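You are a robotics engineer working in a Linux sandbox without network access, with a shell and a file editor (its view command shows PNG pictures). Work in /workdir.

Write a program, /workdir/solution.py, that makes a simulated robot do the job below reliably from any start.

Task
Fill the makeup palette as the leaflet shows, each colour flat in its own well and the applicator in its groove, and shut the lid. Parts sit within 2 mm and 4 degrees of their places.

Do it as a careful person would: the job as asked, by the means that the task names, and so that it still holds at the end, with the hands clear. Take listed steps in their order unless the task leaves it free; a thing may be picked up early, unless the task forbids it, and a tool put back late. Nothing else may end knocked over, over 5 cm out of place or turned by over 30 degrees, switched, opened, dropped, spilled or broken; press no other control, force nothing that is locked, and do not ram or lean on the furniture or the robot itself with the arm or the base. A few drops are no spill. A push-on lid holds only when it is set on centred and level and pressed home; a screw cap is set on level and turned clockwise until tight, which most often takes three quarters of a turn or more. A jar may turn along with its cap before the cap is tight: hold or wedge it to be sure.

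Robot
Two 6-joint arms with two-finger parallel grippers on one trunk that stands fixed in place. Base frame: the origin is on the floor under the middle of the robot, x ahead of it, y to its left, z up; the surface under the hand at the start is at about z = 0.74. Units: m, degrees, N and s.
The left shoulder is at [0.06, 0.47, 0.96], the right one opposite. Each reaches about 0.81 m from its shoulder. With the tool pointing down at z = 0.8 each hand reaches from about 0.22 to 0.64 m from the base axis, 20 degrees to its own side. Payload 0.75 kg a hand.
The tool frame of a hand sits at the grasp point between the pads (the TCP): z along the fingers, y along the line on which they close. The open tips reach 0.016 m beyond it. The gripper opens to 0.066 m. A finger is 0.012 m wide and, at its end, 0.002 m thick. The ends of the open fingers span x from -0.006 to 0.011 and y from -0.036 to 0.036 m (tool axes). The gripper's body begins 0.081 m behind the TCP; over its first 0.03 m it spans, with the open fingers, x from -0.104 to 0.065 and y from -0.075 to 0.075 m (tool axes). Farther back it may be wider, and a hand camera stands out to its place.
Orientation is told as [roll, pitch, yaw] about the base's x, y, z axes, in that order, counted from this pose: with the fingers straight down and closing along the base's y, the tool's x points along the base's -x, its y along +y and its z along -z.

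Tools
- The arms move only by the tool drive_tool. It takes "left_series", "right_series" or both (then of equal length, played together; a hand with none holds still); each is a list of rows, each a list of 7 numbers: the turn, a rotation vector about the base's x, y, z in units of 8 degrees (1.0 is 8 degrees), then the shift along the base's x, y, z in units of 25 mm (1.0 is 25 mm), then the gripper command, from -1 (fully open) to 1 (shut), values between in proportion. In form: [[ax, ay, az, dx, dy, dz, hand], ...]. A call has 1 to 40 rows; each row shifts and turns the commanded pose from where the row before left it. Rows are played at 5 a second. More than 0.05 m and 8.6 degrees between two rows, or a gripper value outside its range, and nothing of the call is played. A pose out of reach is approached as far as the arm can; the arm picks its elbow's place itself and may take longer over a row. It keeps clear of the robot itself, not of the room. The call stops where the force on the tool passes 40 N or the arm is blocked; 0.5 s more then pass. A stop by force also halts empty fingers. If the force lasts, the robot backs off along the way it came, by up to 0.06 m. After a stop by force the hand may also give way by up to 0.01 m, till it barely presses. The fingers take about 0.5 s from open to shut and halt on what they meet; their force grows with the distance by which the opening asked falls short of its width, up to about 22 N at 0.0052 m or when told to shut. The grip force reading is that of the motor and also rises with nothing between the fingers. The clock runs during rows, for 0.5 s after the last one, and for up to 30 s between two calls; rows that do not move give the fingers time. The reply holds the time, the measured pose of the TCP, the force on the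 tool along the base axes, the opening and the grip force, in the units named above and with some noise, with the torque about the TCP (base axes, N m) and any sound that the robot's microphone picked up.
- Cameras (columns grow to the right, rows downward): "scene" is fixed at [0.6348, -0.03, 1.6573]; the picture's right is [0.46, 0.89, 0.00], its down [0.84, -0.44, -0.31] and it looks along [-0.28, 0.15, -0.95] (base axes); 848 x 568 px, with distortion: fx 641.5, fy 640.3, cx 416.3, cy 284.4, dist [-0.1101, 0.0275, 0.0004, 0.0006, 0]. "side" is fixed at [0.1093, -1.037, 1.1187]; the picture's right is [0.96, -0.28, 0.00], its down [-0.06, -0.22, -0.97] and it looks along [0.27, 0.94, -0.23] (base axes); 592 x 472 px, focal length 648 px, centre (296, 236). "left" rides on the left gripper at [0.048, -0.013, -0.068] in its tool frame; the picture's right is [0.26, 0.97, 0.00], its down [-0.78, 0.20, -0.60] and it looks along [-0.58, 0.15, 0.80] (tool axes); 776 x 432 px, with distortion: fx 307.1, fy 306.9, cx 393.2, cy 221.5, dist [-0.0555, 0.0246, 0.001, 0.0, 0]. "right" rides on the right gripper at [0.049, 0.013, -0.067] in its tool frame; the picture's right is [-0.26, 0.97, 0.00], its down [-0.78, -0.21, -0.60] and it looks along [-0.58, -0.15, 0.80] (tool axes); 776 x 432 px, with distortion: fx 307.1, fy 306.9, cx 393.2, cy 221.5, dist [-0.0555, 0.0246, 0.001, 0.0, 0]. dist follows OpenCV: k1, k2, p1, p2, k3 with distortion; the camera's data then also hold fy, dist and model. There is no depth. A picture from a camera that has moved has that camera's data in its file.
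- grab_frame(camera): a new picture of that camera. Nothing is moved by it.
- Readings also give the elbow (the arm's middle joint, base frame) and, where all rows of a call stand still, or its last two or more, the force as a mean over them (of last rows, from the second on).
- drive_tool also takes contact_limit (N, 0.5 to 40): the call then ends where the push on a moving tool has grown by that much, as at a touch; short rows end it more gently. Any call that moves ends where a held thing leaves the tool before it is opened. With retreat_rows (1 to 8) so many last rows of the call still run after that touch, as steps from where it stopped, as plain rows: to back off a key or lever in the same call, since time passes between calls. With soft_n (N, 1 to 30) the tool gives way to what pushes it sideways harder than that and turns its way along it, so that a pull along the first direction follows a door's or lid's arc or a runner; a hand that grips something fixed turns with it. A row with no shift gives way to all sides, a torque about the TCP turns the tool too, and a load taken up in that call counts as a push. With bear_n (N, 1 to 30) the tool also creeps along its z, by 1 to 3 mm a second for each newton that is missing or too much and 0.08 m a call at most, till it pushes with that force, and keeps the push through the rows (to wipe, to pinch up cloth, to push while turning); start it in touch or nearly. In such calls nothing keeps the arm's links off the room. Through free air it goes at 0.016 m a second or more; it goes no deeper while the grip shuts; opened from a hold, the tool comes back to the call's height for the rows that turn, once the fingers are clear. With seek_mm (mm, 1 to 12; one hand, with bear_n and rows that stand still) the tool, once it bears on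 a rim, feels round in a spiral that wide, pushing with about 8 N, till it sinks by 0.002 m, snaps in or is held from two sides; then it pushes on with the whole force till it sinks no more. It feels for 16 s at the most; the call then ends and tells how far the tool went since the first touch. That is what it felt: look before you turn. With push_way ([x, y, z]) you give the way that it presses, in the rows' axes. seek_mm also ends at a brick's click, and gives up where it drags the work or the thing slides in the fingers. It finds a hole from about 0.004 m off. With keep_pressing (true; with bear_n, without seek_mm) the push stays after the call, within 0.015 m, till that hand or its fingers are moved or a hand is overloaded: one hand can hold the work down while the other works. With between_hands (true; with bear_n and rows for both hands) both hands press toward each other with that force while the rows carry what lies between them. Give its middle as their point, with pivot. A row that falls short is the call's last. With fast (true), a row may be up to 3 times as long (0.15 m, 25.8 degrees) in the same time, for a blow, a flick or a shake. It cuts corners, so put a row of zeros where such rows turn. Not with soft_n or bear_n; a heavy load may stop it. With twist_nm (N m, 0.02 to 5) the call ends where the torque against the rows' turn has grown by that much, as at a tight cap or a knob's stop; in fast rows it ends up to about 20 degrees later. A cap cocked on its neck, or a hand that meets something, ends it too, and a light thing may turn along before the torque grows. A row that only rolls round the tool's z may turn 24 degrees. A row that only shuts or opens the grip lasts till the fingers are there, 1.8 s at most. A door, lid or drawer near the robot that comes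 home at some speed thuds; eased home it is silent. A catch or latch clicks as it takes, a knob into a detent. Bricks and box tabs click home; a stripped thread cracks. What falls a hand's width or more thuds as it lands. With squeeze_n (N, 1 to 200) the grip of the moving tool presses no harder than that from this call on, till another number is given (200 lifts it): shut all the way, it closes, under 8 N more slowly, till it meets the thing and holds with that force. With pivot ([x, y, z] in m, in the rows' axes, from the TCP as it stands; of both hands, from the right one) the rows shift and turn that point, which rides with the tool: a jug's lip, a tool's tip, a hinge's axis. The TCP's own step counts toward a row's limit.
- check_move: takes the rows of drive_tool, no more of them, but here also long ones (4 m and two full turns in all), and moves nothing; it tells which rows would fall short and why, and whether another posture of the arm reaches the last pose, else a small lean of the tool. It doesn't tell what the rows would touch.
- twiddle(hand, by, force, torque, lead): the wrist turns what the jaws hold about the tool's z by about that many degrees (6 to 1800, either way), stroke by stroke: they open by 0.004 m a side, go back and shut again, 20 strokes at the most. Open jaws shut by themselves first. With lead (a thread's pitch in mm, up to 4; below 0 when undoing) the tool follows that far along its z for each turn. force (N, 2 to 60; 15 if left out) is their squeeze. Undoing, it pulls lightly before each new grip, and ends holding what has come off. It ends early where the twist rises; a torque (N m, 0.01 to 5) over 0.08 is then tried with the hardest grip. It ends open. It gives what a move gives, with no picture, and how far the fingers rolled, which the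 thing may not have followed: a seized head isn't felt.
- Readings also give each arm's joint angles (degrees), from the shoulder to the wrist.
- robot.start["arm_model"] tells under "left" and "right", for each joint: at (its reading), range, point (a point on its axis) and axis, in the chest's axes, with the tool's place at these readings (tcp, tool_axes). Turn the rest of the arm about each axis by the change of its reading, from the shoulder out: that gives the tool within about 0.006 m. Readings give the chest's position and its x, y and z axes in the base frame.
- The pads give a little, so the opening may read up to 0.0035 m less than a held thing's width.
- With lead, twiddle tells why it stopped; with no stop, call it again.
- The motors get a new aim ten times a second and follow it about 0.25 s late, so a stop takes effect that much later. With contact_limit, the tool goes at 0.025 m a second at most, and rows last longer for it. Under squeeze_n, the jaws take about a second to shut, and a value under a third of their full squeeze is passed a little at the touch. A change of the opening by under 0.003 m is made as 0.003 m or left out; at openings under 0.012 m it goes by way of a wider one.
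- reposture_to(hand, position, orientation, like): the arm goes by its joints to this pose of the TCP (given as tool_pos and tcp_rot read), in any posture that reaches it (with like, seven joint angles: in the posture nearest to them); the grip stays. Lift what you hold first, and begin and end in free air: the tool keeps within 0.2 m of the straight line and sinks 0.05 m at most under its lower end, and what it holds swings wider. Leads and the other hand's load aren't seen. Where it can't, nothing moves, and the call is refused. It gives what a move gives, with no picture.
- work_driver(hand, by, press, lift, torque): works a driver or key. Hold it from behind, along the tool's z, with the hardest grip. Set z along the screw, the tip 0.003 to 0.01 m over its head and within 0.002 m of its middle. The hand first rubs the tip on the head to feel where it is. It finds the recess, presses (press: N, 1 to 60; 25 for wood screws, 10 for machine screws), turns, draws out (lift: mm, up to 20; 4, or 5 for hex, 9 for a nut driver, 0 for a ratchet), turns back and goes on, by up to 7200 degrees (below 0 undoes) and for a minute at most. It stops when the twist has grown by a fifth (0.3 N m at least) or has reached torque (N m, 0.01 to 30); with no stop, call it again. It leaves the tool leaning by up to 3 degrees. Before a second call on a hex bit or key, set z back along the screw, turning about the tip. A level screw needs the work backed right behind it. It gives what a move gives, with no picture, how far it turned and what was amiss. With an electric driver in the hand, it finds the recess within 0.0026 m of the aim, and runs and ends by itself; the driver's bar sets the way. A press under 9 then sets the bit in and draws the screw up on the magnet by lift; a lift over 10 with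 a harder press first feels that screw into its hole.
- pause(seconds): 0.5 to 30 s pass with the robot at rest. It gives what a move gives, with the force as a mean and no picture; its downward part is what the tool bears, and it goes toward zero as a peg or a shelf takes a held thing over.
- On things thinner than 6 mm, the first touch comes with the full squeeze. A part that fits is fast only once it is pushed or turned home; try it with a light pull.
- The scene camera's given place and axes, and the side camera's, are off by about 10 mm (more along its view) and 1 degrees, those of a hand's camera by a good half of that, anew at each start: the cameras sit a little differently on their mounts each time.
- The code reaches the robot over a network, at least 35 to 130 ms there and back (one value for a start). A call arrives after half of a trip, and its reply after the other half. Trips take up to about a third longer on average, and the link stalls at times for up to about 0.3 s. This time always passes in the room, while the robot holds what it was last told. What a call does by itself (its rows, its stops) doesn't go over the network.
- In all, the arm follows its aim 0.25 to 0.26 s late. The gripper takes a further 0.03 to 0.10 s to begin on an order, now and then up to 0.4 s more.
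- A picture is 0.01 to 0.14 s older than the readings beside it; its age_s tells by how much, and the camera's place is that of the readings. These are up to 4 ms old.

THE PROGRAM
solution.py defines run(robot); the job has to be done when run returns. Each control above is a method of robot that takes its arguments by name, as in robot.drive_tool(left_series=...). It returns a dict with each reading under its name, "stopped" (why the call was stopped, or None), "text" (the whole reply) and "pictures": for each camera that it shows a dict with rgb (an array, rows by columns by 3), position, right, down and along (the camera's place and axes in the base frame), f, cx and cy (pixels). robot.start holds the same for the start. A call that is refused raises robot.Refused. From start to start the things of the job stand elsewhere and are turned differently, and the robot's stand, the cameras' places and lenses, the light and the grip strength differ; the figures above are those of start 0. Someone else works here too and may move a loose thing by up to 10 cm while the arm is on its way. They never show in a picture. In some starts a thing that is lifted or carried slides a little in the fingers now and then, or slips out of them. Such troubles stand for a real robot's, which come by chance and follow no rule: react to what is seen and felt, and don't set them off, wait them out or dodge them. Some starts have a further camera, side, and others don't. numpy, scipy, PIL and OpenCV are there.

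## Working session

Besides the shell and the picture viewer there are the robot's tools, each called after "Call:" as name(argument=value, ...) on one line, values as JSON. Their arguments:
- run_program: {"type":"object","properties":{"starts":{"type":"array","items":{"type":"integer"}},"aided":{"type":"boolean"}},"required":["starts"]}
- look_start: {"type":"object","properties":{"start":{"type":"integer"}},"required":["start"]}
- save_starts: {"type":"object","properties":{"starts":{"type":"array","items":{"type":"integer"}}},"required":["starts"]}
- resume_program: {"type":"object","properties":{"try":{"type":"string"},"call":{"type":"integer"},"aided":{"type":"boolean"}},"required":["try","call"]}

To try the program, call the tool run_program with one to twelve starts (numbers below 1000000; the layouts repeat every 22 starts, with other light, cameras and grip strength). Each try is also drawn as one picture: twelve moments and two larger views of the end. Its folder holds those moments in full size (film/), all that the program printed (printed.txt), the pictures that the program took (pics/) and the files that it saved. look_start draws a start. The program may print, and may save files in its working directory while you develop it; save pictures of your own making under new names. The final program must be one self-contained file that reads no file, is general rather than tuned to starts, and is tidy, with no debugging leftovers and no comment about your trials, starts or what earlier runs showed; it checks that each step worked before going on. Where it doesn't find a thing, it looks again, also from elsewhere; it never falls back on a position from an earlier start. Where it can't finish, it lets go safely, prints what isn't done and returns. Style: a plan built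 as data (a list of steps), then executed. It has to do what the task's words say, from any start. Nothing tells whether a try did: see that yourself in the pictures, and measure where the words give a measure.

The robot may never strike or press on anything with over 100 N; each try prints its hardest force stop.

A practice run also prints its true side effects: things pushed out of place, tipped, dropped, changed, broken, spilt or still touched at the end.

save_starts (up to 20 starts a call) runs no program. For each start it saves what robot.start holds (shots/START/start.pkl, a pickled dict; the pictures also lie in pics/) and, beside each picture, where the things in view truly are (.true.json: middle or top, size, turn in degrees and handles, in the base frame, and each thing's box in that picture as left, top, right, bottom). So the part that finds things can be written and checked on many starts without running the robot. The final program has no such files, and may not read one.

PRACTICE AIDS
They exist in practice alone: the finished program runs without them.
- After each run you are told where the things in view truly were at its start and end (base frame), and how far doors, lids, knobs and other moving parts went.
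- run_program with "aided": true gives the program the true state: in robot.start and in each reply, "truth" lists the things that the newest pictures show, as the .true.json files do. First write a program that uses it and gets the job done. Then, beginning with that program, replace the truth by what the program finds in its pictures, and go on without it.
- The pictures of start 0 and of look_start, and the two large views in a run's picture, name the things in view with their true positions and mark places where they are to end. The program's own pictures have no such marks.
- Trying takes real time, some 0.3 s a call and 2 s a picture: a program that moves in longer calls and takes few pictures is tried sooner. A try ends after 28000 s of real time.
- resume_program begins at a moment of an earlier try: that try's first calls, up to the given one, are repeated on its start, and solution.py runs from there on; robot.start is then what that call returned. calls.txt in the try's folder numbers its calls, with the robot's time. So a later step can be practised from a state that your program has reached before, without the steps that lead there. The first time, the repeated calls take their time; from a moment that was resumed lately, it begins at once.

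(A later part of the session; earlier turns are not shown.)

View /workdir/tmp/m0.png

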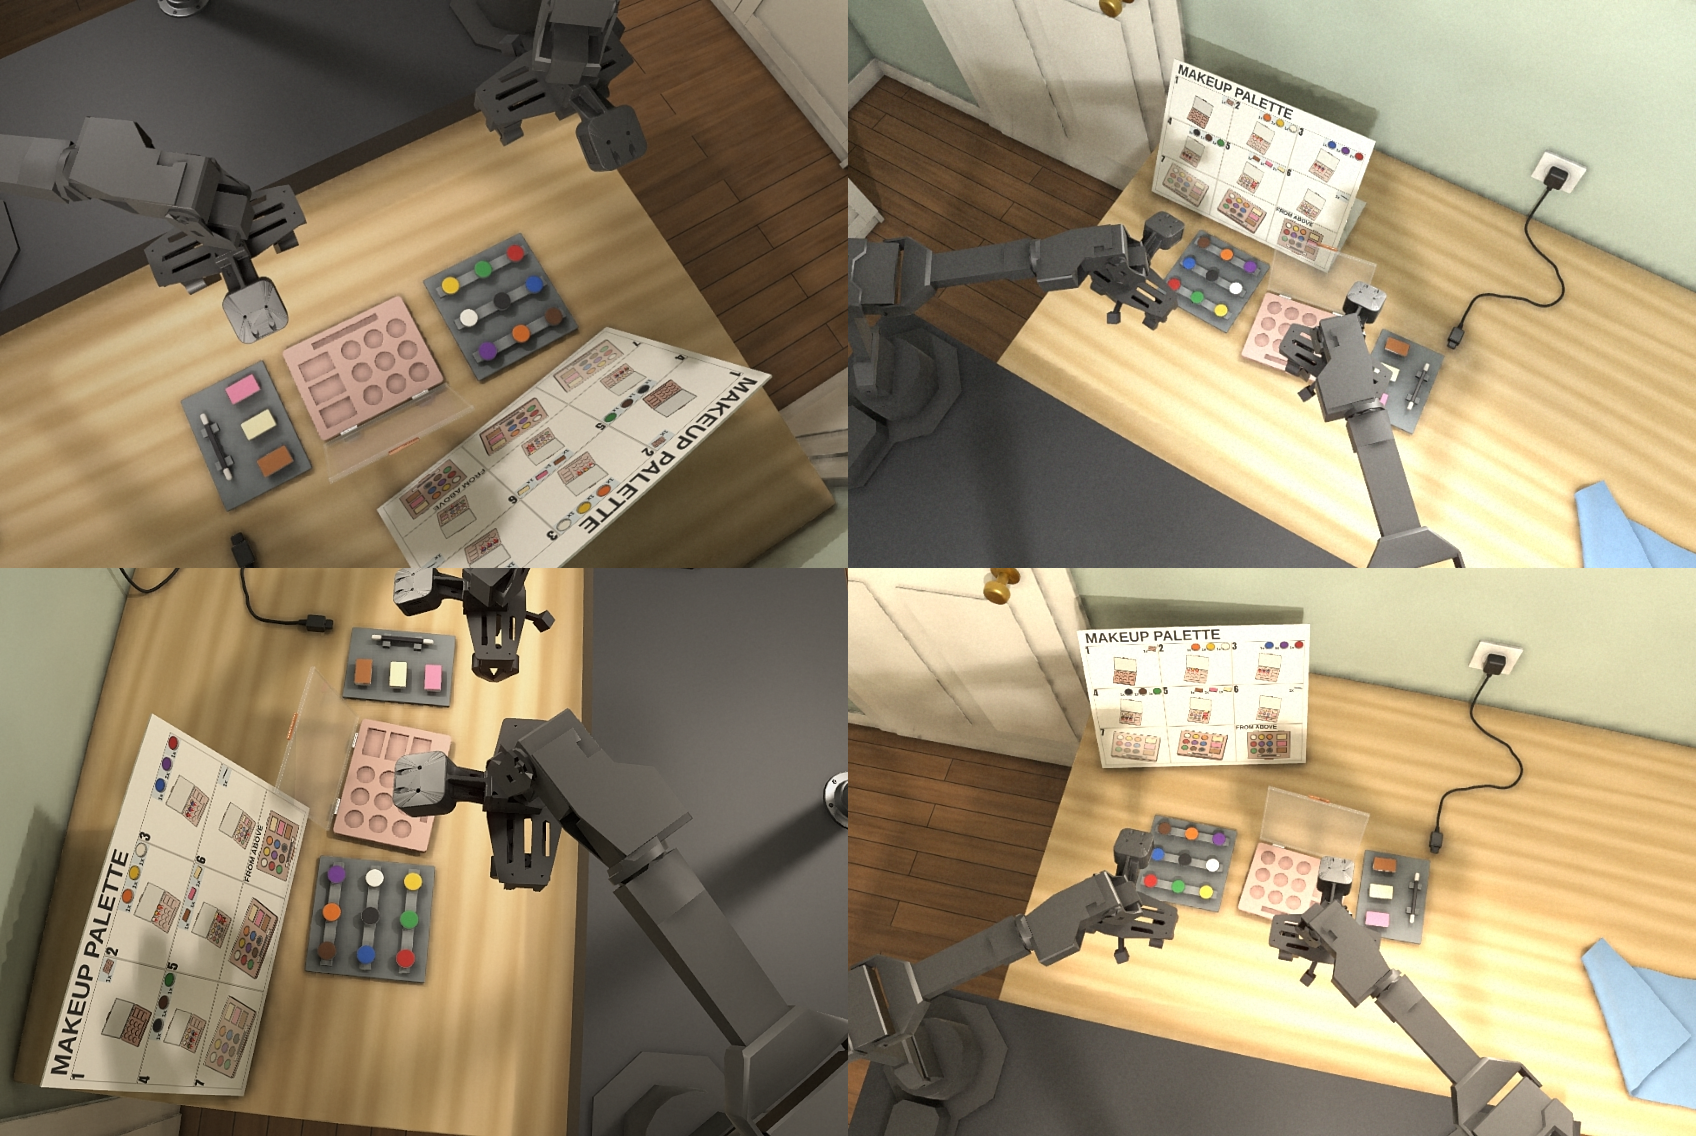

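View /workdir/tmp/m1.png

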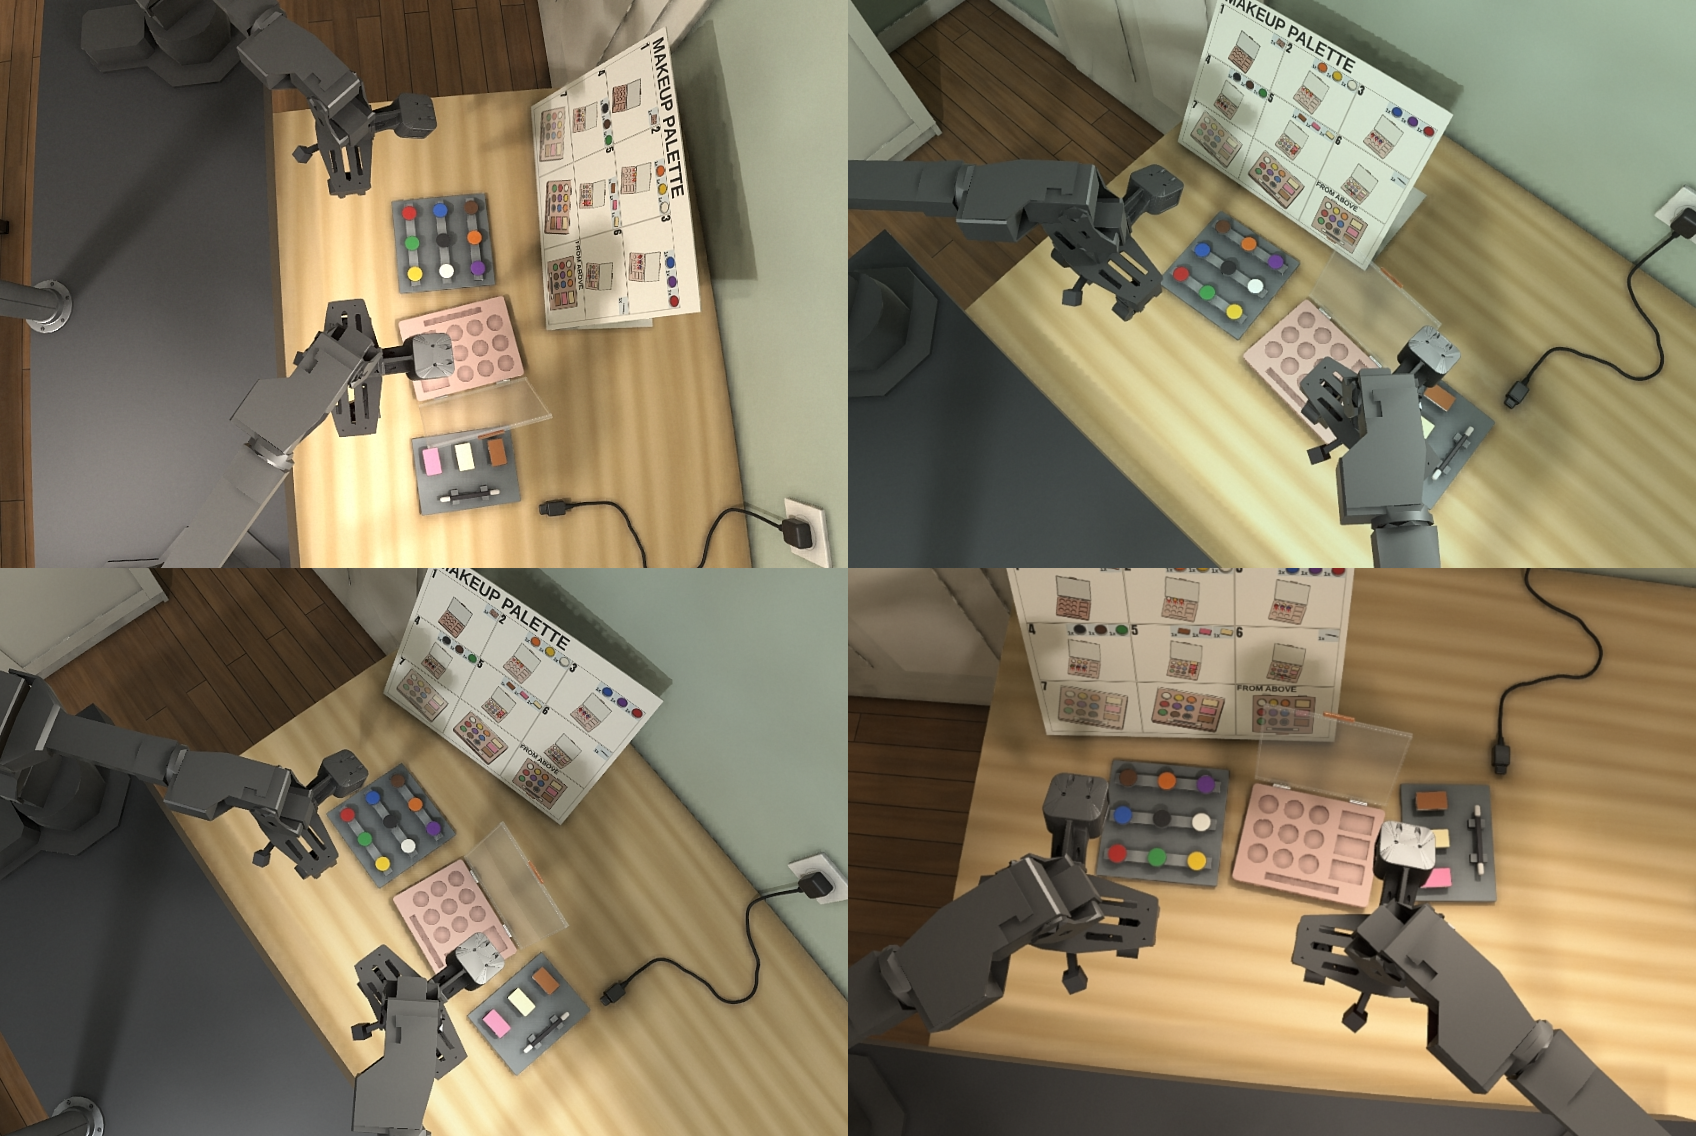

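View /workdir/tmp/m2.png

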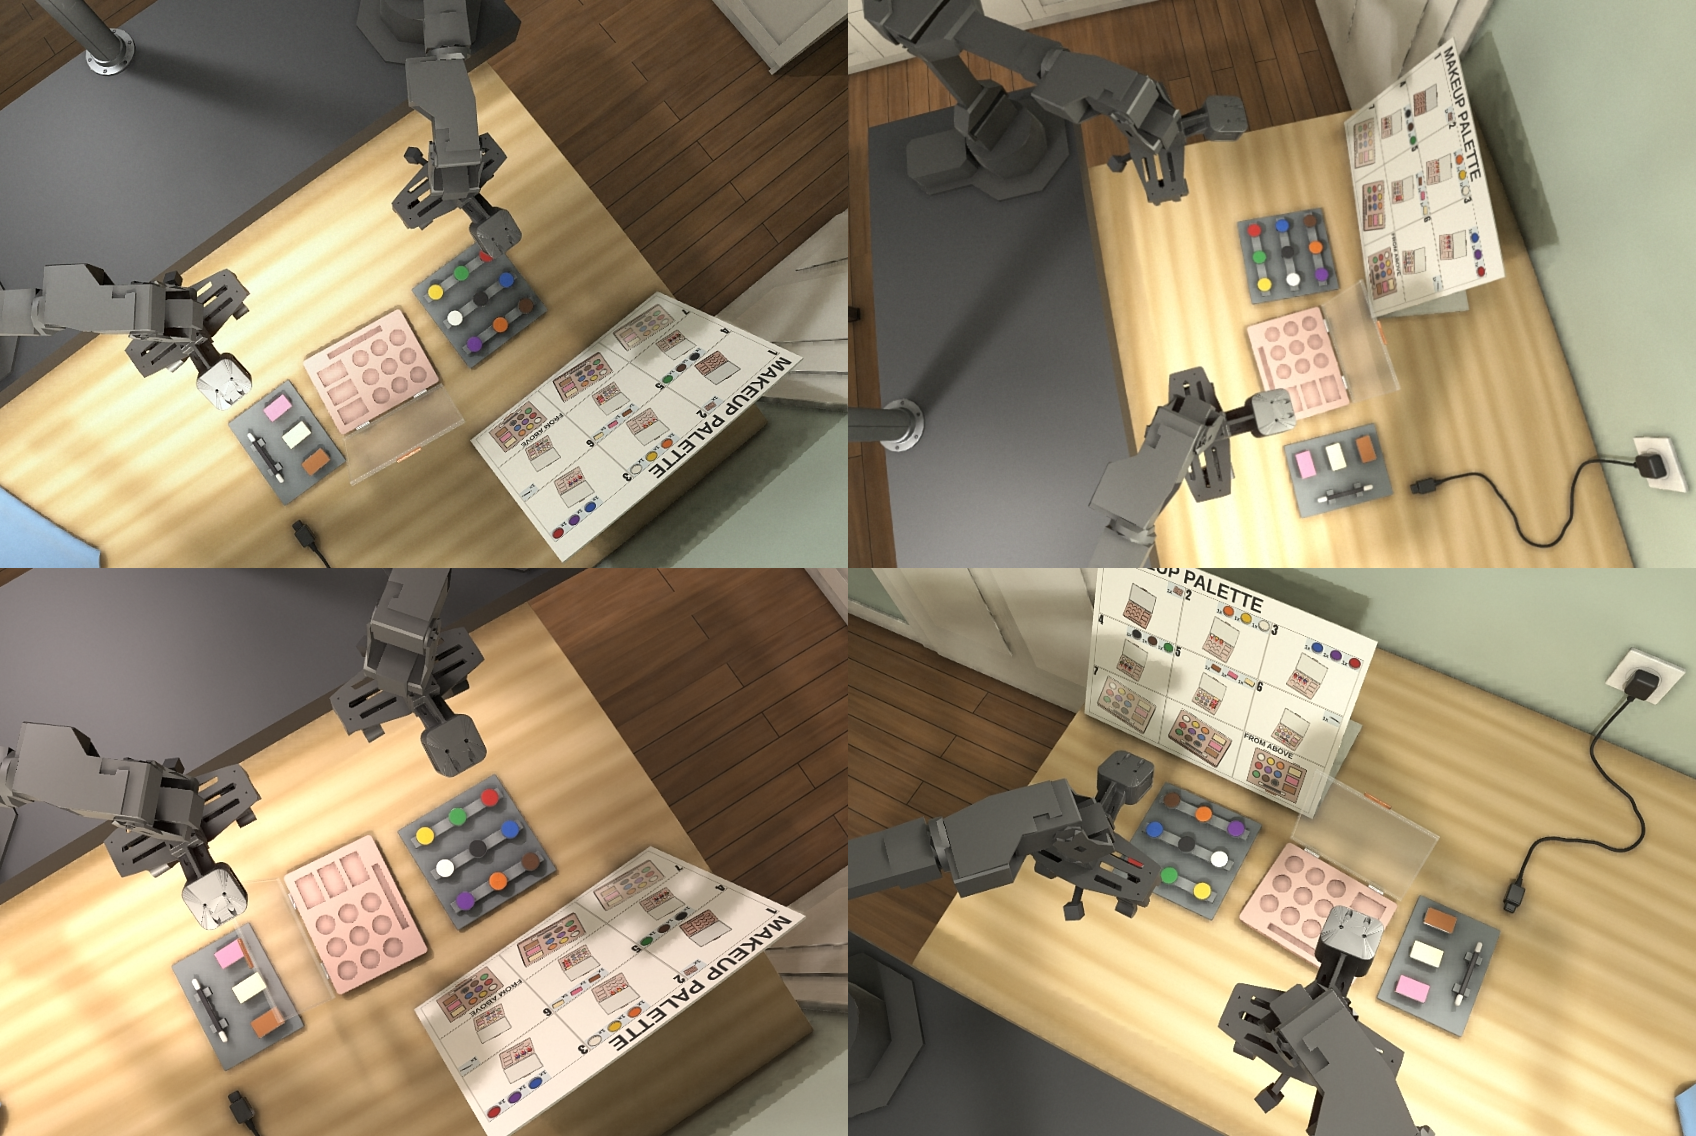

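Call:
save_starts(starts=[12,13,14,15,16,17,18,19,20,21,22,23,26,32])

```text
shots/12: start.pkl, pics/000_scene.true.json, pics/000_right.true.json, pics/000_left.true.json, pics/000_side.true.json
shots/13: start.pkl, pics/000_scene.true.json, pics/000_right.true.json, pics/000_left.true.json, pics/000_side.true.json
shots/14: start.pkl, pics/000_scene.true.json, pics/000_right.true.json, pics/000_left.true.json, pics/000_side.true.json
shots/15: start.pkl, pics/000_scene.true.json, pics/000_right.true.json, pics/000_left.true.json, pics/000_side.true.json
shots/16: start.pkl, pics/000_scene.true.json, pics/000_right.true.json, pics/000_left.true.json, pics/000_side.true.json
shots/17: start.pkl, pics/000_scene.true.json, pics/000_right.true.json, pics/000_left.true.json, pics/000_side.true.json
shots/18: start.pkl, pics/000_scene.true.json, pics/000_right.true.json, pics/000_left.true.json, pics/000_side.true.json
shots/19: start.pkl, pics/000_scene.true.json, pics/000_right.true.json, pics/000_left.true.json, pics/000_side.true.json
shots/20: start.pkl, pics/000_scene.true.json, pics/000_right.true.json, pics/000_left.true.json, pics/000_side.true.json
shots/21: start.pkl, pics/000_scene.true.json, pics/000_right.true.json, pics/000_left.true.json, pics/000_side.true.json
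shots/22: start.pkl, pics/000_scene.true.json, pics/000_right.true.json, pics/000_left.true.json, pics/000_side.true.json
shots/23: start.pkl, pics/000_scene.true.json, pics/000_right.true.json, pics/000_left.true.json, pics/000_side.true.json
shots/26: start.pkl, pics/000_scene.true.json, pics/000_right.true.json, pics/000_left.true.json, pics/000_side.true.json
shots/32: start.pkl, pics/000_scene.true.json, pics/000_right.true.json, pics/000_left.true.json, pics/000_side.true.json
```

Call:
look_start(start=4)

```text
time_s: 0.0
left_tool_pos: [0.3284, 0.1312, 0.9896]
left_tcp_rot: [1.0, 0.8, -0.1]
left_ft_force: [0.0, -0.9, 0.2]
left_moment: [0.02, -0.01, -0.02]
left_width: 0.066
left_grip_force: 0.0
left_joint angles: [51.6, 16.0, 0.0, 82.2, 0.0, 83.2, 51.4]
left_elbow: [0.147, 0.3601, 1.232]
right_tool_pos: [0.3207, -0.1477, 1.0134]
right_tcp_rot: [-0.9, 0.7, 0.2]
right_ft_force: [0.7, 0.4, 0.0]
right_moment: [-0.04, 0.07, 0.01]
right_width: 0.066
right_grip_force: 0.0
right_joint angles: [51.0, 11.8, 0.0, 83.6, 0.0, 85.7, 50.7]
right_elbow: [0.1348, -0.377, 1.241]
chest position: [0.0001, 0.0, 0.96]
chest axes: [[1.0, 0.0, 0.0], [0.0, 1.0, 0.0], [0.0, 0.0, 1.0]]
pictures: runs/003_start4/pics/000_scene.png, runs/003_start4/pics/000_right.png, runs/003_start4/pics/000_left.png, runs/003_start4/pics/000_side.png
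```

```bash
cd /workdir; python3 -c "
import cv2,numpy as np,json,glob,os,pickle
ids=list(range(12,24))
ims=[cv2.imread(f'shots/{i}/pics/000_scene.png') for i in ids]
t=[cv2.resize(x,(566,379),interpolation=cv2.INTER_AREA) for x in ims]
cv2.imwrite(f'tmp/m0.png',np.vstack([np.hstack(t[3*k:3*k+3]) for k in range(4)]))
for i in list(range(24))+[26,32]:
    d={}
    for f in glob.glob(f'shots/{i}/pics/*.true.json'):
        for t in json.load(open(f))['things']: d[t['name']]=t
    s=pickle.load(open(f'shots/{i}/start.pkl','rb'))
    g=lambda n:(d[n]['centre'][:2],d[n]['yaw']) if n in d else None
    print(i,'pal',g('makeup palette'),'blk',g('black eyeshadow pan'),'hl',g('highlighter pan'),'app',g('applicator'),'L',s['left_tool_pos'],'R',s['right_tool_pos'],'cam',s['pictures']['scene']['position'],s['pictures']['scene']['f'], s['pictures']['left']['f'], d['makeup palette']['centre'][2])
"
```

```text
0 pal ([0.458, -0.007], -91.0) blk ([0.465, 0.215], -90.0) hl ([0.465, -0.17], -87.0) app ([0.465, -0.235], 0.0) L [0.3694, 0.2606, 1.0634] R [0.3454, -0.0691, 0.9997] cam [ 0.6348 -0.03    1.6573] 641.5 307.1 0.748
1 pal ([0.512, -0.095], -82.0) blk ([0.542, 0.118], -92.0) hl ([0.525, -0.27], -85.0) app ([0.527, -0.334], 2.0) L [0.3358, 0.111, 1.0207] R [0.3623, -0.2075, 1.0388] cam [ 0.0603 -0.2628  2.0086] 698.2 307.1 0.748
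2 pal ([0.456, 0.009], -97.0) blk ([0.465, 0.215], -90.0) hl ([0.465, -0.17], -87.0) app ([0.465, -0.235], 0.0) L [0.311, 0.169, 1.0644] R [0.3395, -0.092, 0.9728] cam [0.3932 0.3856 1.7123] 668.4 307.1 0.748
3 pal ([0.507, -0.055], -95.0) blk ([0.515, 0.165], -90.0) hl ([0.529, -0.217], -86.0) app ([0.53, -0.282], 1.0) L [0.311, 0.1693, 1.0464] R [0.3339, -0.1134, 1.0155] cam [ 0.1325 -0.0735  2.0274] 698.2 307.1 0.748
4 pal ([0.478, -0.127], -171.0) blk ([0.465, 0.065], -90.0) hl ([0.464, -0.307], -85.0) app ([0.467, -0.372], 2.0) L [0.3284, 0.1312, 0.9896] R [0.3207, -0.1477, 1.0134] cam [ 0.3989 -0.169   1.7587] 569.7 307.1 0.748
5 pal ([0.487, -0.051], -95.0) blk ([0.517, 0.164], -85.0) hl ([0.515, -0.22], -87.0) app ([0.515, -0.285], 0.0) L [0.3205, 0.1488, 1.0129] R [0.3801, -0.1712, 0.991] cam [ 0.2189 -0.1797  1.7027] 641.5 307.1 0.748
6 pal ([0.465, -0.099], -97.0) blk ([0.483, 0.115], -91.0) hl ([0.471, -0.271], -85.0) app ([0.473, -0.335], 2.0) L [0.3347, 0.1104, 0.975] R [0.3195, -0.1499, 1.0191] cam [ 0.3427 -0.138   1.7264] 567.3 307.1 0.748
7 pal ([0.503, -0.092], -97.0) blk ([0.515, 0.115], -90.0) hl ([0.523, -0.262], -82.0) app ([0.528, -0.327], 5.0) L [0.33, 0.1279, 1.0335] R [0.3235, -0.1423, 1.0122] cam [ 0.2689 -0.0379  1.7053] 698.2 307.1 0.748
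8 pal ([0.505, 0.041], -97.0) blk ([0.515, 0.265], -90.0) hl ([0.515, -0.12], -87.0) app ([0.515, -0.185], 0.0) L [0.3735, 0.2747, 0.9726] R [0.3431, -0.0793, 1.007] cam [0.5286 0.115  1.7726] 595.9 307.1 0.748
9 pal ([0.492, -0.046], -87.0) blk ([0.524, 0.167], -93.0) hl ([0.515, -0.22], -87.0) app ([0.515, -0.285], 0.0) L [0.3511, 0.2281, 1.0791] R [0.3267, -0.132, 1.0273] cam [ 0.4024 -0.1388  1.7592] 553.1 307.1 0.748
10 pal ([0.453, -0.036], 175.0) blk ([0.465, 0.165], -90.0) hl ([0.468, -0.214], -88.0) app ([0.467, -0.279], -1.0) L [0.3253, 0.1398, 1.0243] R [0.3324, -0.1187, 1.0171] cam [0.5653 0.0128 1.7219] 698.2 307.1 0.748
11 pal ([0.511, -0.005], -96.0) blk ([0.515, 0.215], -90.0) hl ([0.515, -0.17], -87.0) app ([0.515, -0.235], 0.0) L [0.3592, 0.2141, 0.9817] R [0.2817, -0.0633, 1.0459] cam [ 0.209  -0.0382  1.7173] 690.4 307.1 0.748
12 pal ([0.463, 0.033], -89.0) blk ([0.478, 0.264], -96.0) hl ([0.465, -0.12], -87.0) app ([0.465, -0.185], 0.0) L [0.4379, 0.3398, 1.0227] R [0.2861, -0.0236, 0.9488] cam [ 0.301  -0.0117  1.7134] 664.4 307.1 0.748
13 pal ([0.492, -0.038], -96.0) blk ([0.515, 0.165], -90.0) hl ([0.515, -0.22], -87.0) app ([0.515, -0.285], 0.0) L [0.3196, 0.1523, 1.0497] R [0.3877, -0.1525, 0.9499] cam [ 0.6828 -0.1212  1.6943] 591.4 307.1 0.748
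14 pal ([0.513, -0.009], -94.0) blk ([0.54, 0.215], -90.0) hl ([0.515, -0.17], -87.0) app ([0.515, -0.235], 0.0) L [0.3615, 0.2097, 1.0265] R [0.3483, -0.0512, 1.0337] cam [ 0.2659 -0.1746  1.685 ] 587.3 307.1 0.748
15 pal ([0.536, 0.007], 79.0) blk ([0.515, 0.215], -90.0) hl ([0.525, -0.164], -85.0) app ([0.527, -0.229], 2.0) L [0.3094, 0.171, 1.0554] R [0.2774, -0.0801, 1.0793] cam [ 0.2537 -0.0605  1.7323] 643.2 307.1 0.748
16 pal ([0.449, -0.112], -93.0) blk ([0.465, 0.116], -88.0) hl ([0.465, -0.27], -87.0) app ([0.465, -0.335], 0.0) L [0.3151, 0.1623, 1.0575] R [0.3077, -0.1743, 1.0566] cam [ 0.1975 -0.2357  1.6872] 612.6 307.1 0.748
17 pal ([0.439, -0.1], -104.0) blk ([0.465, 0.115], -90.0) hl ([0.465, -0.27], -87.0) app ([0.465, -0.335], 0.0) L [0.262, 0.1251, 1.0802] R [0.3215, -0.1452, 1.0382] cam [ 0.1913 -0.1044  1.7201] 646.1 307.1 0.748
18 pal ([0.446, -0.162], -88.0) blk ([0.483, 0.066], -87.0) hl ([0.465, -0.32], -87.0) app ([0.465, -0.385], 0.0) L [0.3388, 0.0992, 0.99] R [0.3511, -0.2268, 1.052] cam [0.5465 0.0174 1.7001] 576.8 307.1 0.748
19 pal ([0.499, 0.045], -85.0) blk ([0.53, 0.258], -94.0) hl ([0.527, -0.114], -89.0) app ([0.525, -0.179], -2.0) L [0.384, 0.2965, 0.9727] R [0.3505, -0.0265, 1.0296] cam [ 0.5163 -0.041   1.7568] 590.4 307.1 0.748
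20 pal ([0.488, -0.111], -91.0) blk ([0.515, 0.115], -90.0) hl ([0.515, -0.27], -87.0) app ([0.515, -0.335], 0.0) L [0.3275, 0.134, 1.0154] R [0.32, -0.1494, 1.0054] cam [ 0.2987 -0.1461  1.6721] 617.2 307.1 0.748
21 pal ([0.443, -0.038], -94.0) blk ([0.465, 0.165], -90.0) hl ([0.465, -0.22], -87.0) app ([0.465, -0.285], 0.0) L [0.3636, 0.205, 0.99] R [0.2724, -0.0955, 1.0706] cam [0.6216 0.0819 1.7163] 619.6 307.1 0.748
22 pal ([0.458, -0.007], -91.0) blk ([0.465, 0.215], -90.0) hl ([0.465, -0.17], -87.0) app ([0.465, -0.235], 0.0) L [0.4013, 0.2743, 1.0546] R [0.2815, -0.064, 1.0484] cam [ 0.1155 -0.0908  1.9935] 698.2 307.1 0.748
23 pal ([0.512, -0.095], -82.0) blk ([0.542, 0.118], -92.0) hl ([0.525, -0.27], -85.0) app ([0.527, -0.335], 2.0) L [0.3323, 0.1217, 1.0419] R [0.3323, -0.1186, 0.9798] cam [ 0.1972 -0.0414  1.7101] 698.2 307.1 0.748
26 pal ([0.478, -0.127], -171.0) blk ([0.465, 0.065], -90.0) hl ([0.464, -0.307], -85.0) app ([0.467, -0.372], 2.0) L [0.2826, 0.0636, 1.0428] R [0.2642, -0.1171, 1.0792] cam [ 0.0824 -0.179   2.0577] 698.2 307.1 0.748
32 pal ([0.453, -0.036], 175.0) blk ([0.465, 0.165], -90.0) hl ([0.468, -0.214], -88.0) app ([0.467, -0.279], -1.0) L [0.4041, 0.2673, 0.9759] R [0.329, -0.1274, 0.9897] cam [-0.1338  0.018   1.4776] 404.9 307.1 0.748
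```

View /workdir/tmp/m0.png

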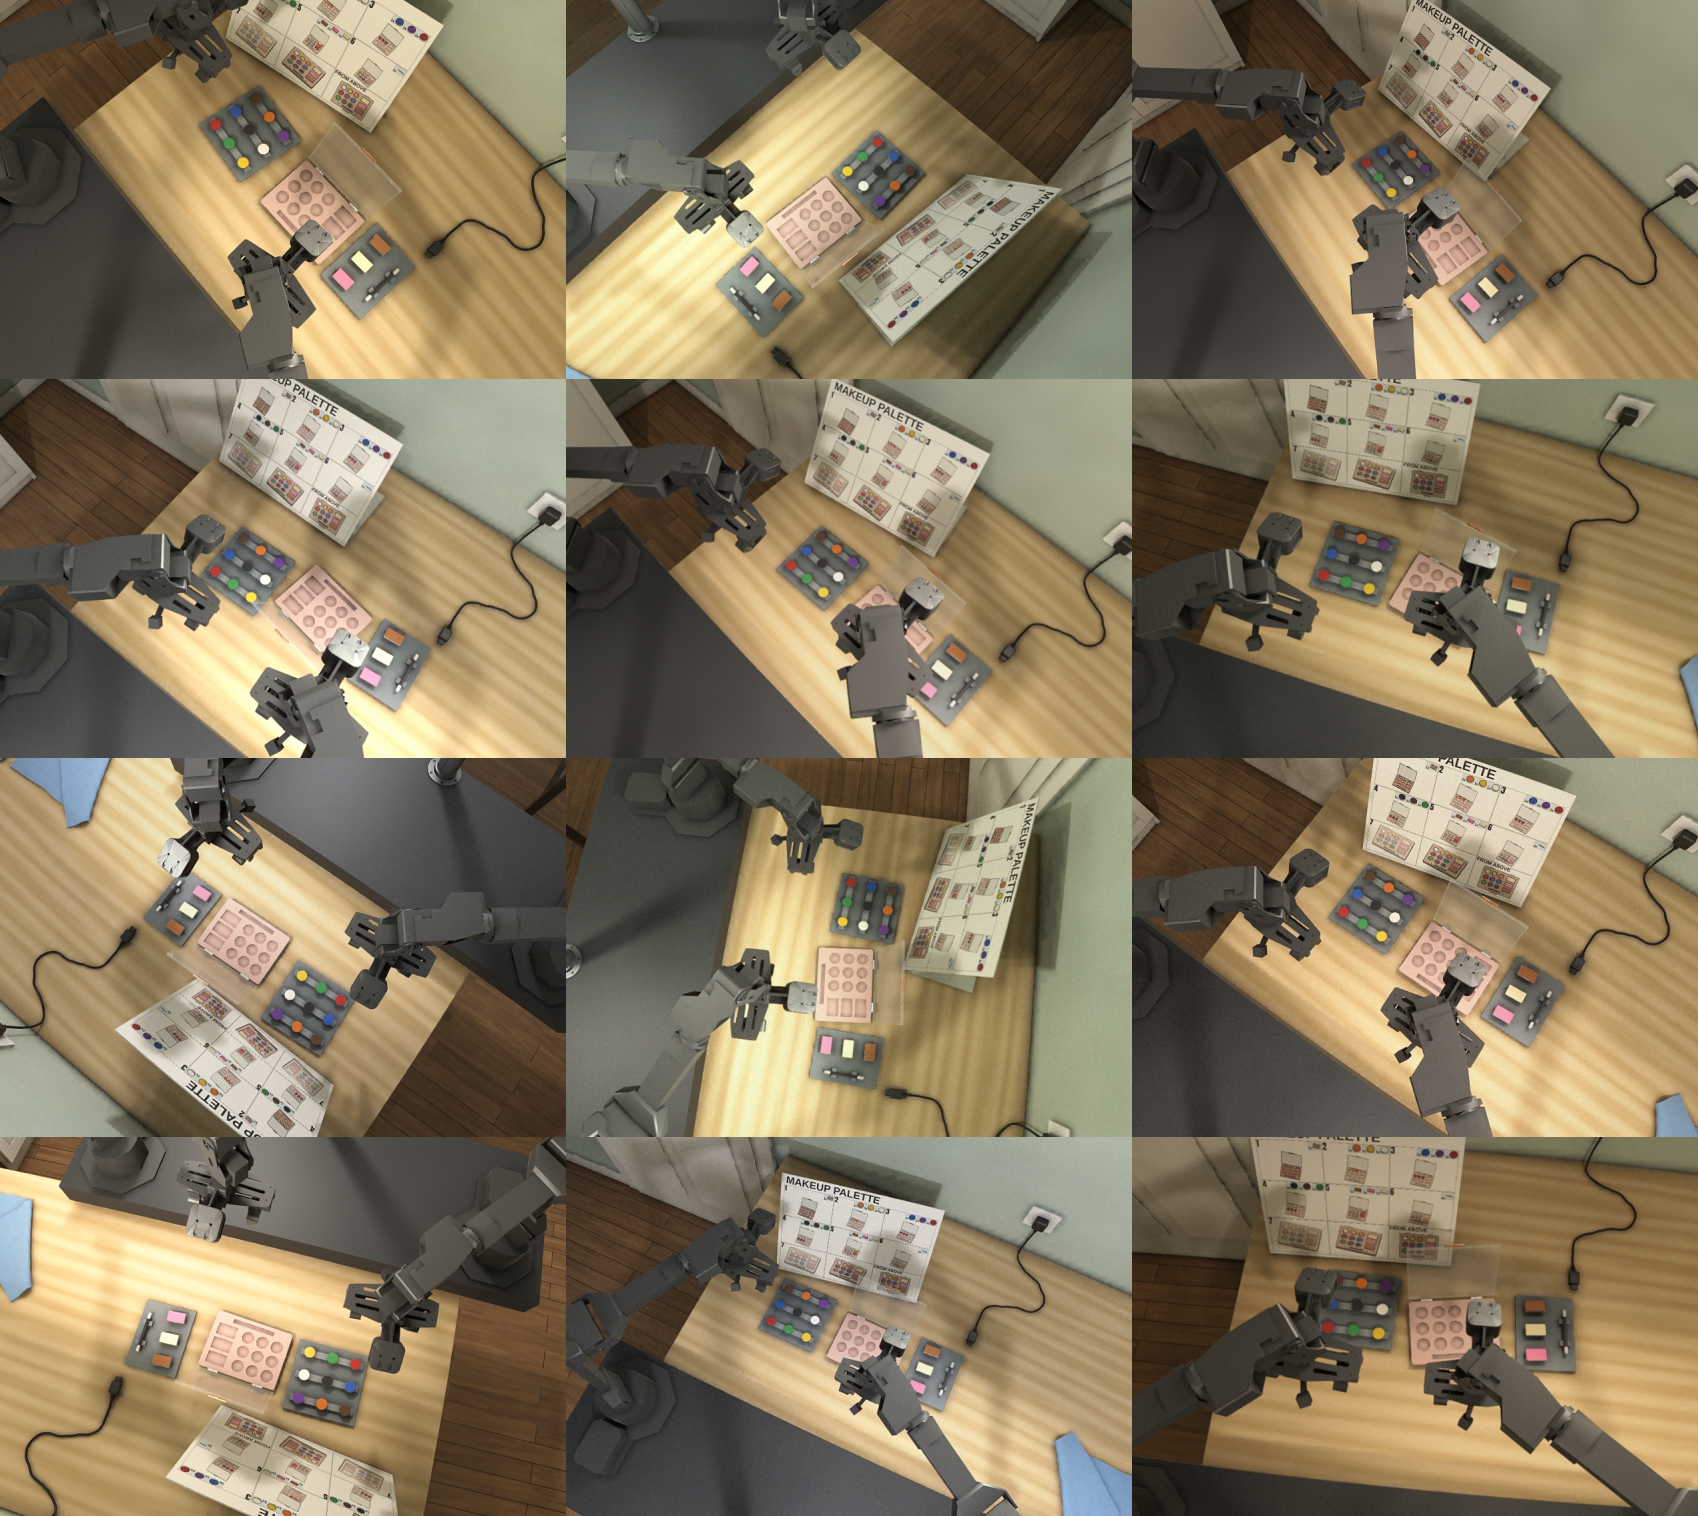

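View /workdir/runs/003_start4/pics/000_side.png

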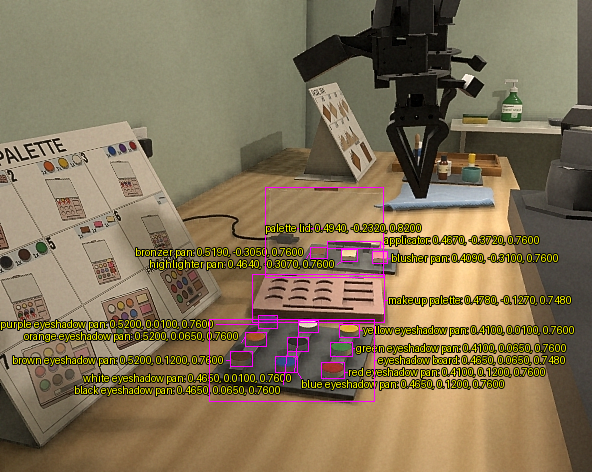

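```bash
cd /workdir; cat > base.py <<'EOF'
import numpy as np, pickle, time
from scipy.spatial.transform import Rotation as Rot
R0=np.diag([-1.,1,-1])
def rpy(a): return Rot.from_euler('xyz',a,degrees=True).as_matrix()@R0
class H:
    def __init__(s,robot):
        s.r=robot; s.last=robot.start; s.log=[]
        s.cmd={h:(np.array(robot.start[h+'_tool_pos']),rpy(robot.start[h+'_tcp_rot'])) for h in('left','right')}
        s.g={'left':-1,'right':-1}
    def rec(s,tag,rep):
        s.last=rep
        d={k:v for k,v in rep.items()}
        d['tag']=tag; d['cmd']=dict(s.cmd); s.log.append(d)
    def rows(s,h,p,R,g=None,step=0.03,n=None):
        p0,Rr=s.cmd[h]
        if g is not None: s.g[h]=g
        dv=Rot.from_matrix(R@Rr.T).as_rotvec(degrees=True); dp=np.array(p)-p0
        n=n or int(max(1,np.ceil(np.linalg.norm(dp)/step),np.ceil(np.linalg.norm(dv)/8)))
        s.cmd[h]=(np.array(p,float),R)
        return [list(dv/8/n)+list(dp/.025/n)+[s.g[h]]]*n
    def go(s,h,p,a,g=None,tag='',step=0.03,**kw):
        R=rpy(a) if len(np.shape(a))==1 else a
        rows=s.rows(h,p,R,g,step)
        t=time.time()
        rep=s.r.drive_tool(**{h+'_series':rows},**kw)
        s.rec(tag,rep)
        e=(np.array(rep[h+'_tool_pos'])-p)*1000
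        er=Rot.from_matrix(rpy(rep[h+'_tcp_rot'])@R.T).as_rotvec(degrees=True)
        print(tag,h,'t',rep['time_s'],'cmd',np.round(p,4),'err',e.round(1),er.round(1),'F',rep[h+'_ft_force'],'w',rep[h+'_width'],rep[h+'_grip_force'],rep['stopped'],list(rep.get('pictures',{})),rep[h+'_joint angles'])
        return rep
    def look(s,c,tag=''):
        rep=s.r.grab_frame(camera=c); s.rec(tag,rep); return rep
    def save(s):
        pickle.dump(s.log,open('log.pkl','wb'))
EOF
cat > e1.py <<'EOF'
def run(robot):
    h=H(robot)
    try:
        rep=h.go('right',[0.3,-0.3,1.0],[0,0,0],tag='park')
        print(rep['text']); print(rep.keys())
        h.go('left',[0.46,0.215,0.86],[0,0,0],tag='board')
        rep=h.look('left'); print(rep['text']); print(rep.keys())
        h.go('left',[0.44,0.215,0.80],[0,0,0],tag='board'); h.look('left')
        h.go('left',[0.44,0.215,0.90],[0,0,0],tag='up')
        h.go('left',[0.52,0.12,0.92],[0,-25,0],tag='leaf'); h.look('left')
        h.go('left',[0.52,0.2,0.99],[0,-25,0],tag='leaf'); h.look('left')
        h.go('left',[0.52,0.07,0.97],[0,-25,0],tag='leaf'); h.look('left')
        h.go('left',[0.42,0.0,0.92],[0,0,0],tag='pal'); h.look('left')
        h.go('left',[0.44,0.0,0.83],[0,0,0],tag='pal'); h.look('left')
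        h.go('left',[0.44,0.0,0.79],[0,0,0],tag='pal'); h.look('left'); h.look('side')
        h.go('left',[0.44,0.0,0.79],[0,0,0],g=0.1,tag='pal'); h.look('left')
        p=np.array([0.44,0.0,0.79])
        for ax in range(3):
            for d in [1,1,1,1,1,1,-1,-1,-1,-1,-1,-1]:
                p[ax]+=d*0.001
                h.go('left',p.copy(),[0,0,0],tag='step')
        h.go('left',[0.40,0.0,0.92],[0,0,0],g=-1,tag='up')
        h.go('left',[0.35,0.25,0.98],[0,0,0],tag='up')
        h.go('right',[0.47,-0.2,0.86],[0,0,0],tag='b'); h.look('right')
        h.go('right',[0.47,-0.2,0.81],[0,0,0],tag='b'); h.look('right'); h.look('side')
        h.go('right',[0.47,-0.2,0.86],[0,0,0],tag='b')
        h.go('right',[0.45,-0.22,0.82],[0,0,90],tag='b'); h.look('right'); h.look('side'); h.look('scene')
    finally:
        h.save()
EOF
cat base.py e1.py > solution.py
```

```text
(no output)
```

Call:
run_program(starts=[0], aided=true)

```text
start 0: the program ran to its end; ended at 56 s after 69 calls; force stops 0; side effects: none; picture: runs/004_start0/film.png
truly, at the start (base frame, m): makeup palette middle [0.458, -0.007, 0.748], turned -91.0 degrees; white eyeshadow pan middle [0.465, 0.16, 0.76], turned -90.0 degrees; yellow eyeshadow pan middle [0.41, 0.16, 0.76], turned -90.0 degrees; orange eyeshadow pan middle [0.52, 0.215, 0.76], turned -90.0 degrees; red eyeshadow pan middle [0.41, 0.27, 0.76], turned -90.0 degrees; purple eyeshadow pan middle [0.52, 0.16, 0.76], turned -90.0 degrees; blue eyeshadow pan middle [0.465, 0.27, 0.76], turned -90.0 degrees; green eyeshadow pan middle [0.41, 0.215, 0.76], turned -90.0 degrees; brown eyeshadow pan middle [0.52, 0.27, 0.76], turned -90.0 degrees; black eyeshadow pan middle [0.465, 0.215, 0.76], turned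 -90.0 degrees; highlighter pan middle [0.465, -0.17, 0.76], turned -87.0 degrees; blusher pan middle [0.41, -0.17, 0.76], turned -87.0 degrees; bronzer pan middle [0.52, -0.17, 0.76], turned -87.0 degrees; applicator middle [0.465, -0.235, 0.76], turned 0.0 degrees; palette lid middle [0.563, -0.008, 0.82], turned to 112.8 degrees (shut 0.0, open 115.0); blusher board middle [0.465, -0.195, 0.748], turned -90.0 degrees
truly, at the end (base frame, m): makeup palette middle [0.458, -0.007, 0.748], turned -91.0 degrees; white eyeshadow pan middle [0.465, 0.16, 0.76], turned -90.0 degrees; yellow eyeshadow pan middle [0.41, 0.16, 0.76], turned -90.0 degrees; orange eyeshadow pan middle [0.52, 0.215, 0.76], turned -90.0 degrees; red eyeshadow pan middle [0.41, 0.27, 0.76], turned -90.0 degrees; purple eyeshadow pan middle [0.52, 0.16, 0.76], turned -90.0 degrees; blue eyeshadow pan middle [0.465, 0.27, 0.76], turned -90.0 degrees; green eyeshadow pan middle [0.41, 0.215, 0.76], turned -90.0 degrees; brown eyeshadow pan middle [0.52, 0.27, 0.76], turned -90.0 degrees; black eyeshadow pan middle [0.465, 0.215, 0.76], turned -90.0 degrees; highlighter pan middle [0.465, -0.17, 0.76], turned -87.0 degrees; blusher pan middle [0.41, -0.17, 0.76], turned -87.0 degrees; bronzer pan middle [0.52, -0.17, 0.76], turned -87.0 degrees; applicator middle [0.465, -0.235, 0.76], turned 0.0 degrees; blusher board middle [0.465, -0.195, 0.748], turned -90.0 degrees; heater plug middle [0.604, -0.26, 0.748], turned 90.0 degrees
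truly, parts that move: palette lid turns from 0 (shut) to 115 (open) degrees: 112.8 at the start, 112.8 to 112.8 on the way, 112.8 at the end
9.2 15.8 -3.8] [ 0.5 -3.3 -0.1] F [-6.7, 7.2, 1.0] w 0.03 0.1 None [] [50.4, 64.3, 0.0, 34.9, -2.9, 79.2, 50.8]
step left t 38.7 cmd [0.44  0.    0.794] err [ 9.1 15.9 -4.7] [ 0.6 -3.3 -0.1] F [-2.6, 3.4, -0.4] w 0.03 0.0 None [] [50.4, 64.3, 0.0, 34.9, -2.9, 79.2, 50.8]
step left t 39.5 cmd [0.44  0.    0.795] err [ 8.9 16.1 -5.7] [ 0.6 -3.2 -0.1] F [-0.5, 2.1, -0.4] w 0.03 0.0 None [] [50.4, 64.3, 0.0, 34.9, -2.9, 79.3, 50.8]
step left t 40.2 cmd [0.44  0.    0.796] err [ 8.5 16.3 -4.4] [ 0.8 -3.1  0. ] F [-12.5, 14.6, 0.3] w 0.03 0.1 None [] [50.4, 64.2, 0.0, 34.6, -2.9, 79.8, 50.8]
step left t 41.0 cmd [0.44  0.    0.795] err [ 8.6 16.1 -3.1] [ 0.7 -3.1  0. ] F [-12.1, 15.3, 0.9] w 0.03 0.0 None [] [50.4, 64.2, 0.0, 34.6, -2.9, 79.8, 50.8]
step left t 41.7 cmd [0.44  0.    0.794] err [ 9.1 15.4 -2.3] [ 0.6 -3.3  0. ] F [-1.3, 0.8, 1.7] w 0.03 0.0 None [] [50.4, 64.3, 0.0, 34.5, -2.9, 79.7, 50.8]
step left t 42.5 cmd [0.44  0.    0.793] err [ 9.8 14.6 -1.3] [ 0.3 -3.4  0. ] F [4.7, -5.1, 0.9] w 0.03 0.1 None [] [50.4, 64.3, 0.0, 34.4, -2.9, 79.4, 50.8]
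step left t 43.3 cmd [0.44  0.    0.792] err [ 9.5 15.1 -0.4] [ 0.4 -3.4  0. ] F [-14.7, 17.1, 1.1] w 0.03 0.1 None [] [50.4, 64.2, 0.0, 34.6, -2.9, 79.5, 50.8]
step left t 44.0 cmd [0.44  0.    0.791] err [ 9.5 15.   0.6] [ 0.4 -3.4  0. ] F [-8.6, 10.8, 2.3] w 0.03 0.1 None [] [50.4, 64.3, 0.0, 34.5, -2.9, 79.5, 50.8]
step left t 44.8 cmd [0.44 0.   0.79] err [10.2 14.1  1.5] [ 0.2 -3.5  0. ] F [-1.3, 0.8, 2.2] w 0.03 0.1 None [] [50.4, 64.3, 0.0, 34.4, -2.9, 79.2, 50.8]
up left t 46.3 cmd [0.4  0.   0.92] err [  9.2  15.2 -17.7] [ 1.8 -2.2 -0.3] F [0.0, 1.0, -5.6] w 0.0659 0.1 None [] [53.5, 52.3, 0.0, 36.7, -2.9, 91.1, 53.2]
up left t 48.7 cmd [0.35 0.25 0.98] err [11.1  9.6  2.2] [ 0.2 -3.2  0.1] F [7.6, -6.7, -0.1] w 0.0659 0.1 None [] [36.0, 1.7, 0.0, 103.0, -2.1, 72.8, 36.6]
b right t 51.0 cmd [ 0.47 -0.2   0.86] err [-6.6 -1.7  2.9] [0.3 0.  0.1] F [-9.2, -5.0, -0.1] w 0.0659 0.1 None [] [33.5, 32.0, 0.0, 81.7, 0.3, 66.2, 33.2]
b right t 52.0 cmd [ 0.47 -0.2   0.81] err [-2.5 -0.3  6.9] [ 0.7 -0.6  0.1] F [0.0, 1.1, 3.4] w 0.0659 0.1 None [] [33.4, 36.3, 0.0, 83.6, 0.4, 59.2, 33.0]
b right t 53.1 cmd [ 0.47 -0.2   0.86] err [ -6.9  -2.9 -10.1] [-0.4  1.2  0.2] F [-0.7, 0.9, -4.5] w 0.0659 0.0 None [] [33.4, 33.7, 0.0, 81.3, 0.4, 66.2, 33.0]
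b right t 56.1 cmd [ 0.45 -0.22  0.82] err [-4.9 -1.  -2.7] [-0.2  2.8 -0.3] F [8.7, 6.2, -2.6] w 0.0659 0.1 None [] [32.3, 33.2, 0.0, 89.3, 1.5, 59.9, -58.2]
```

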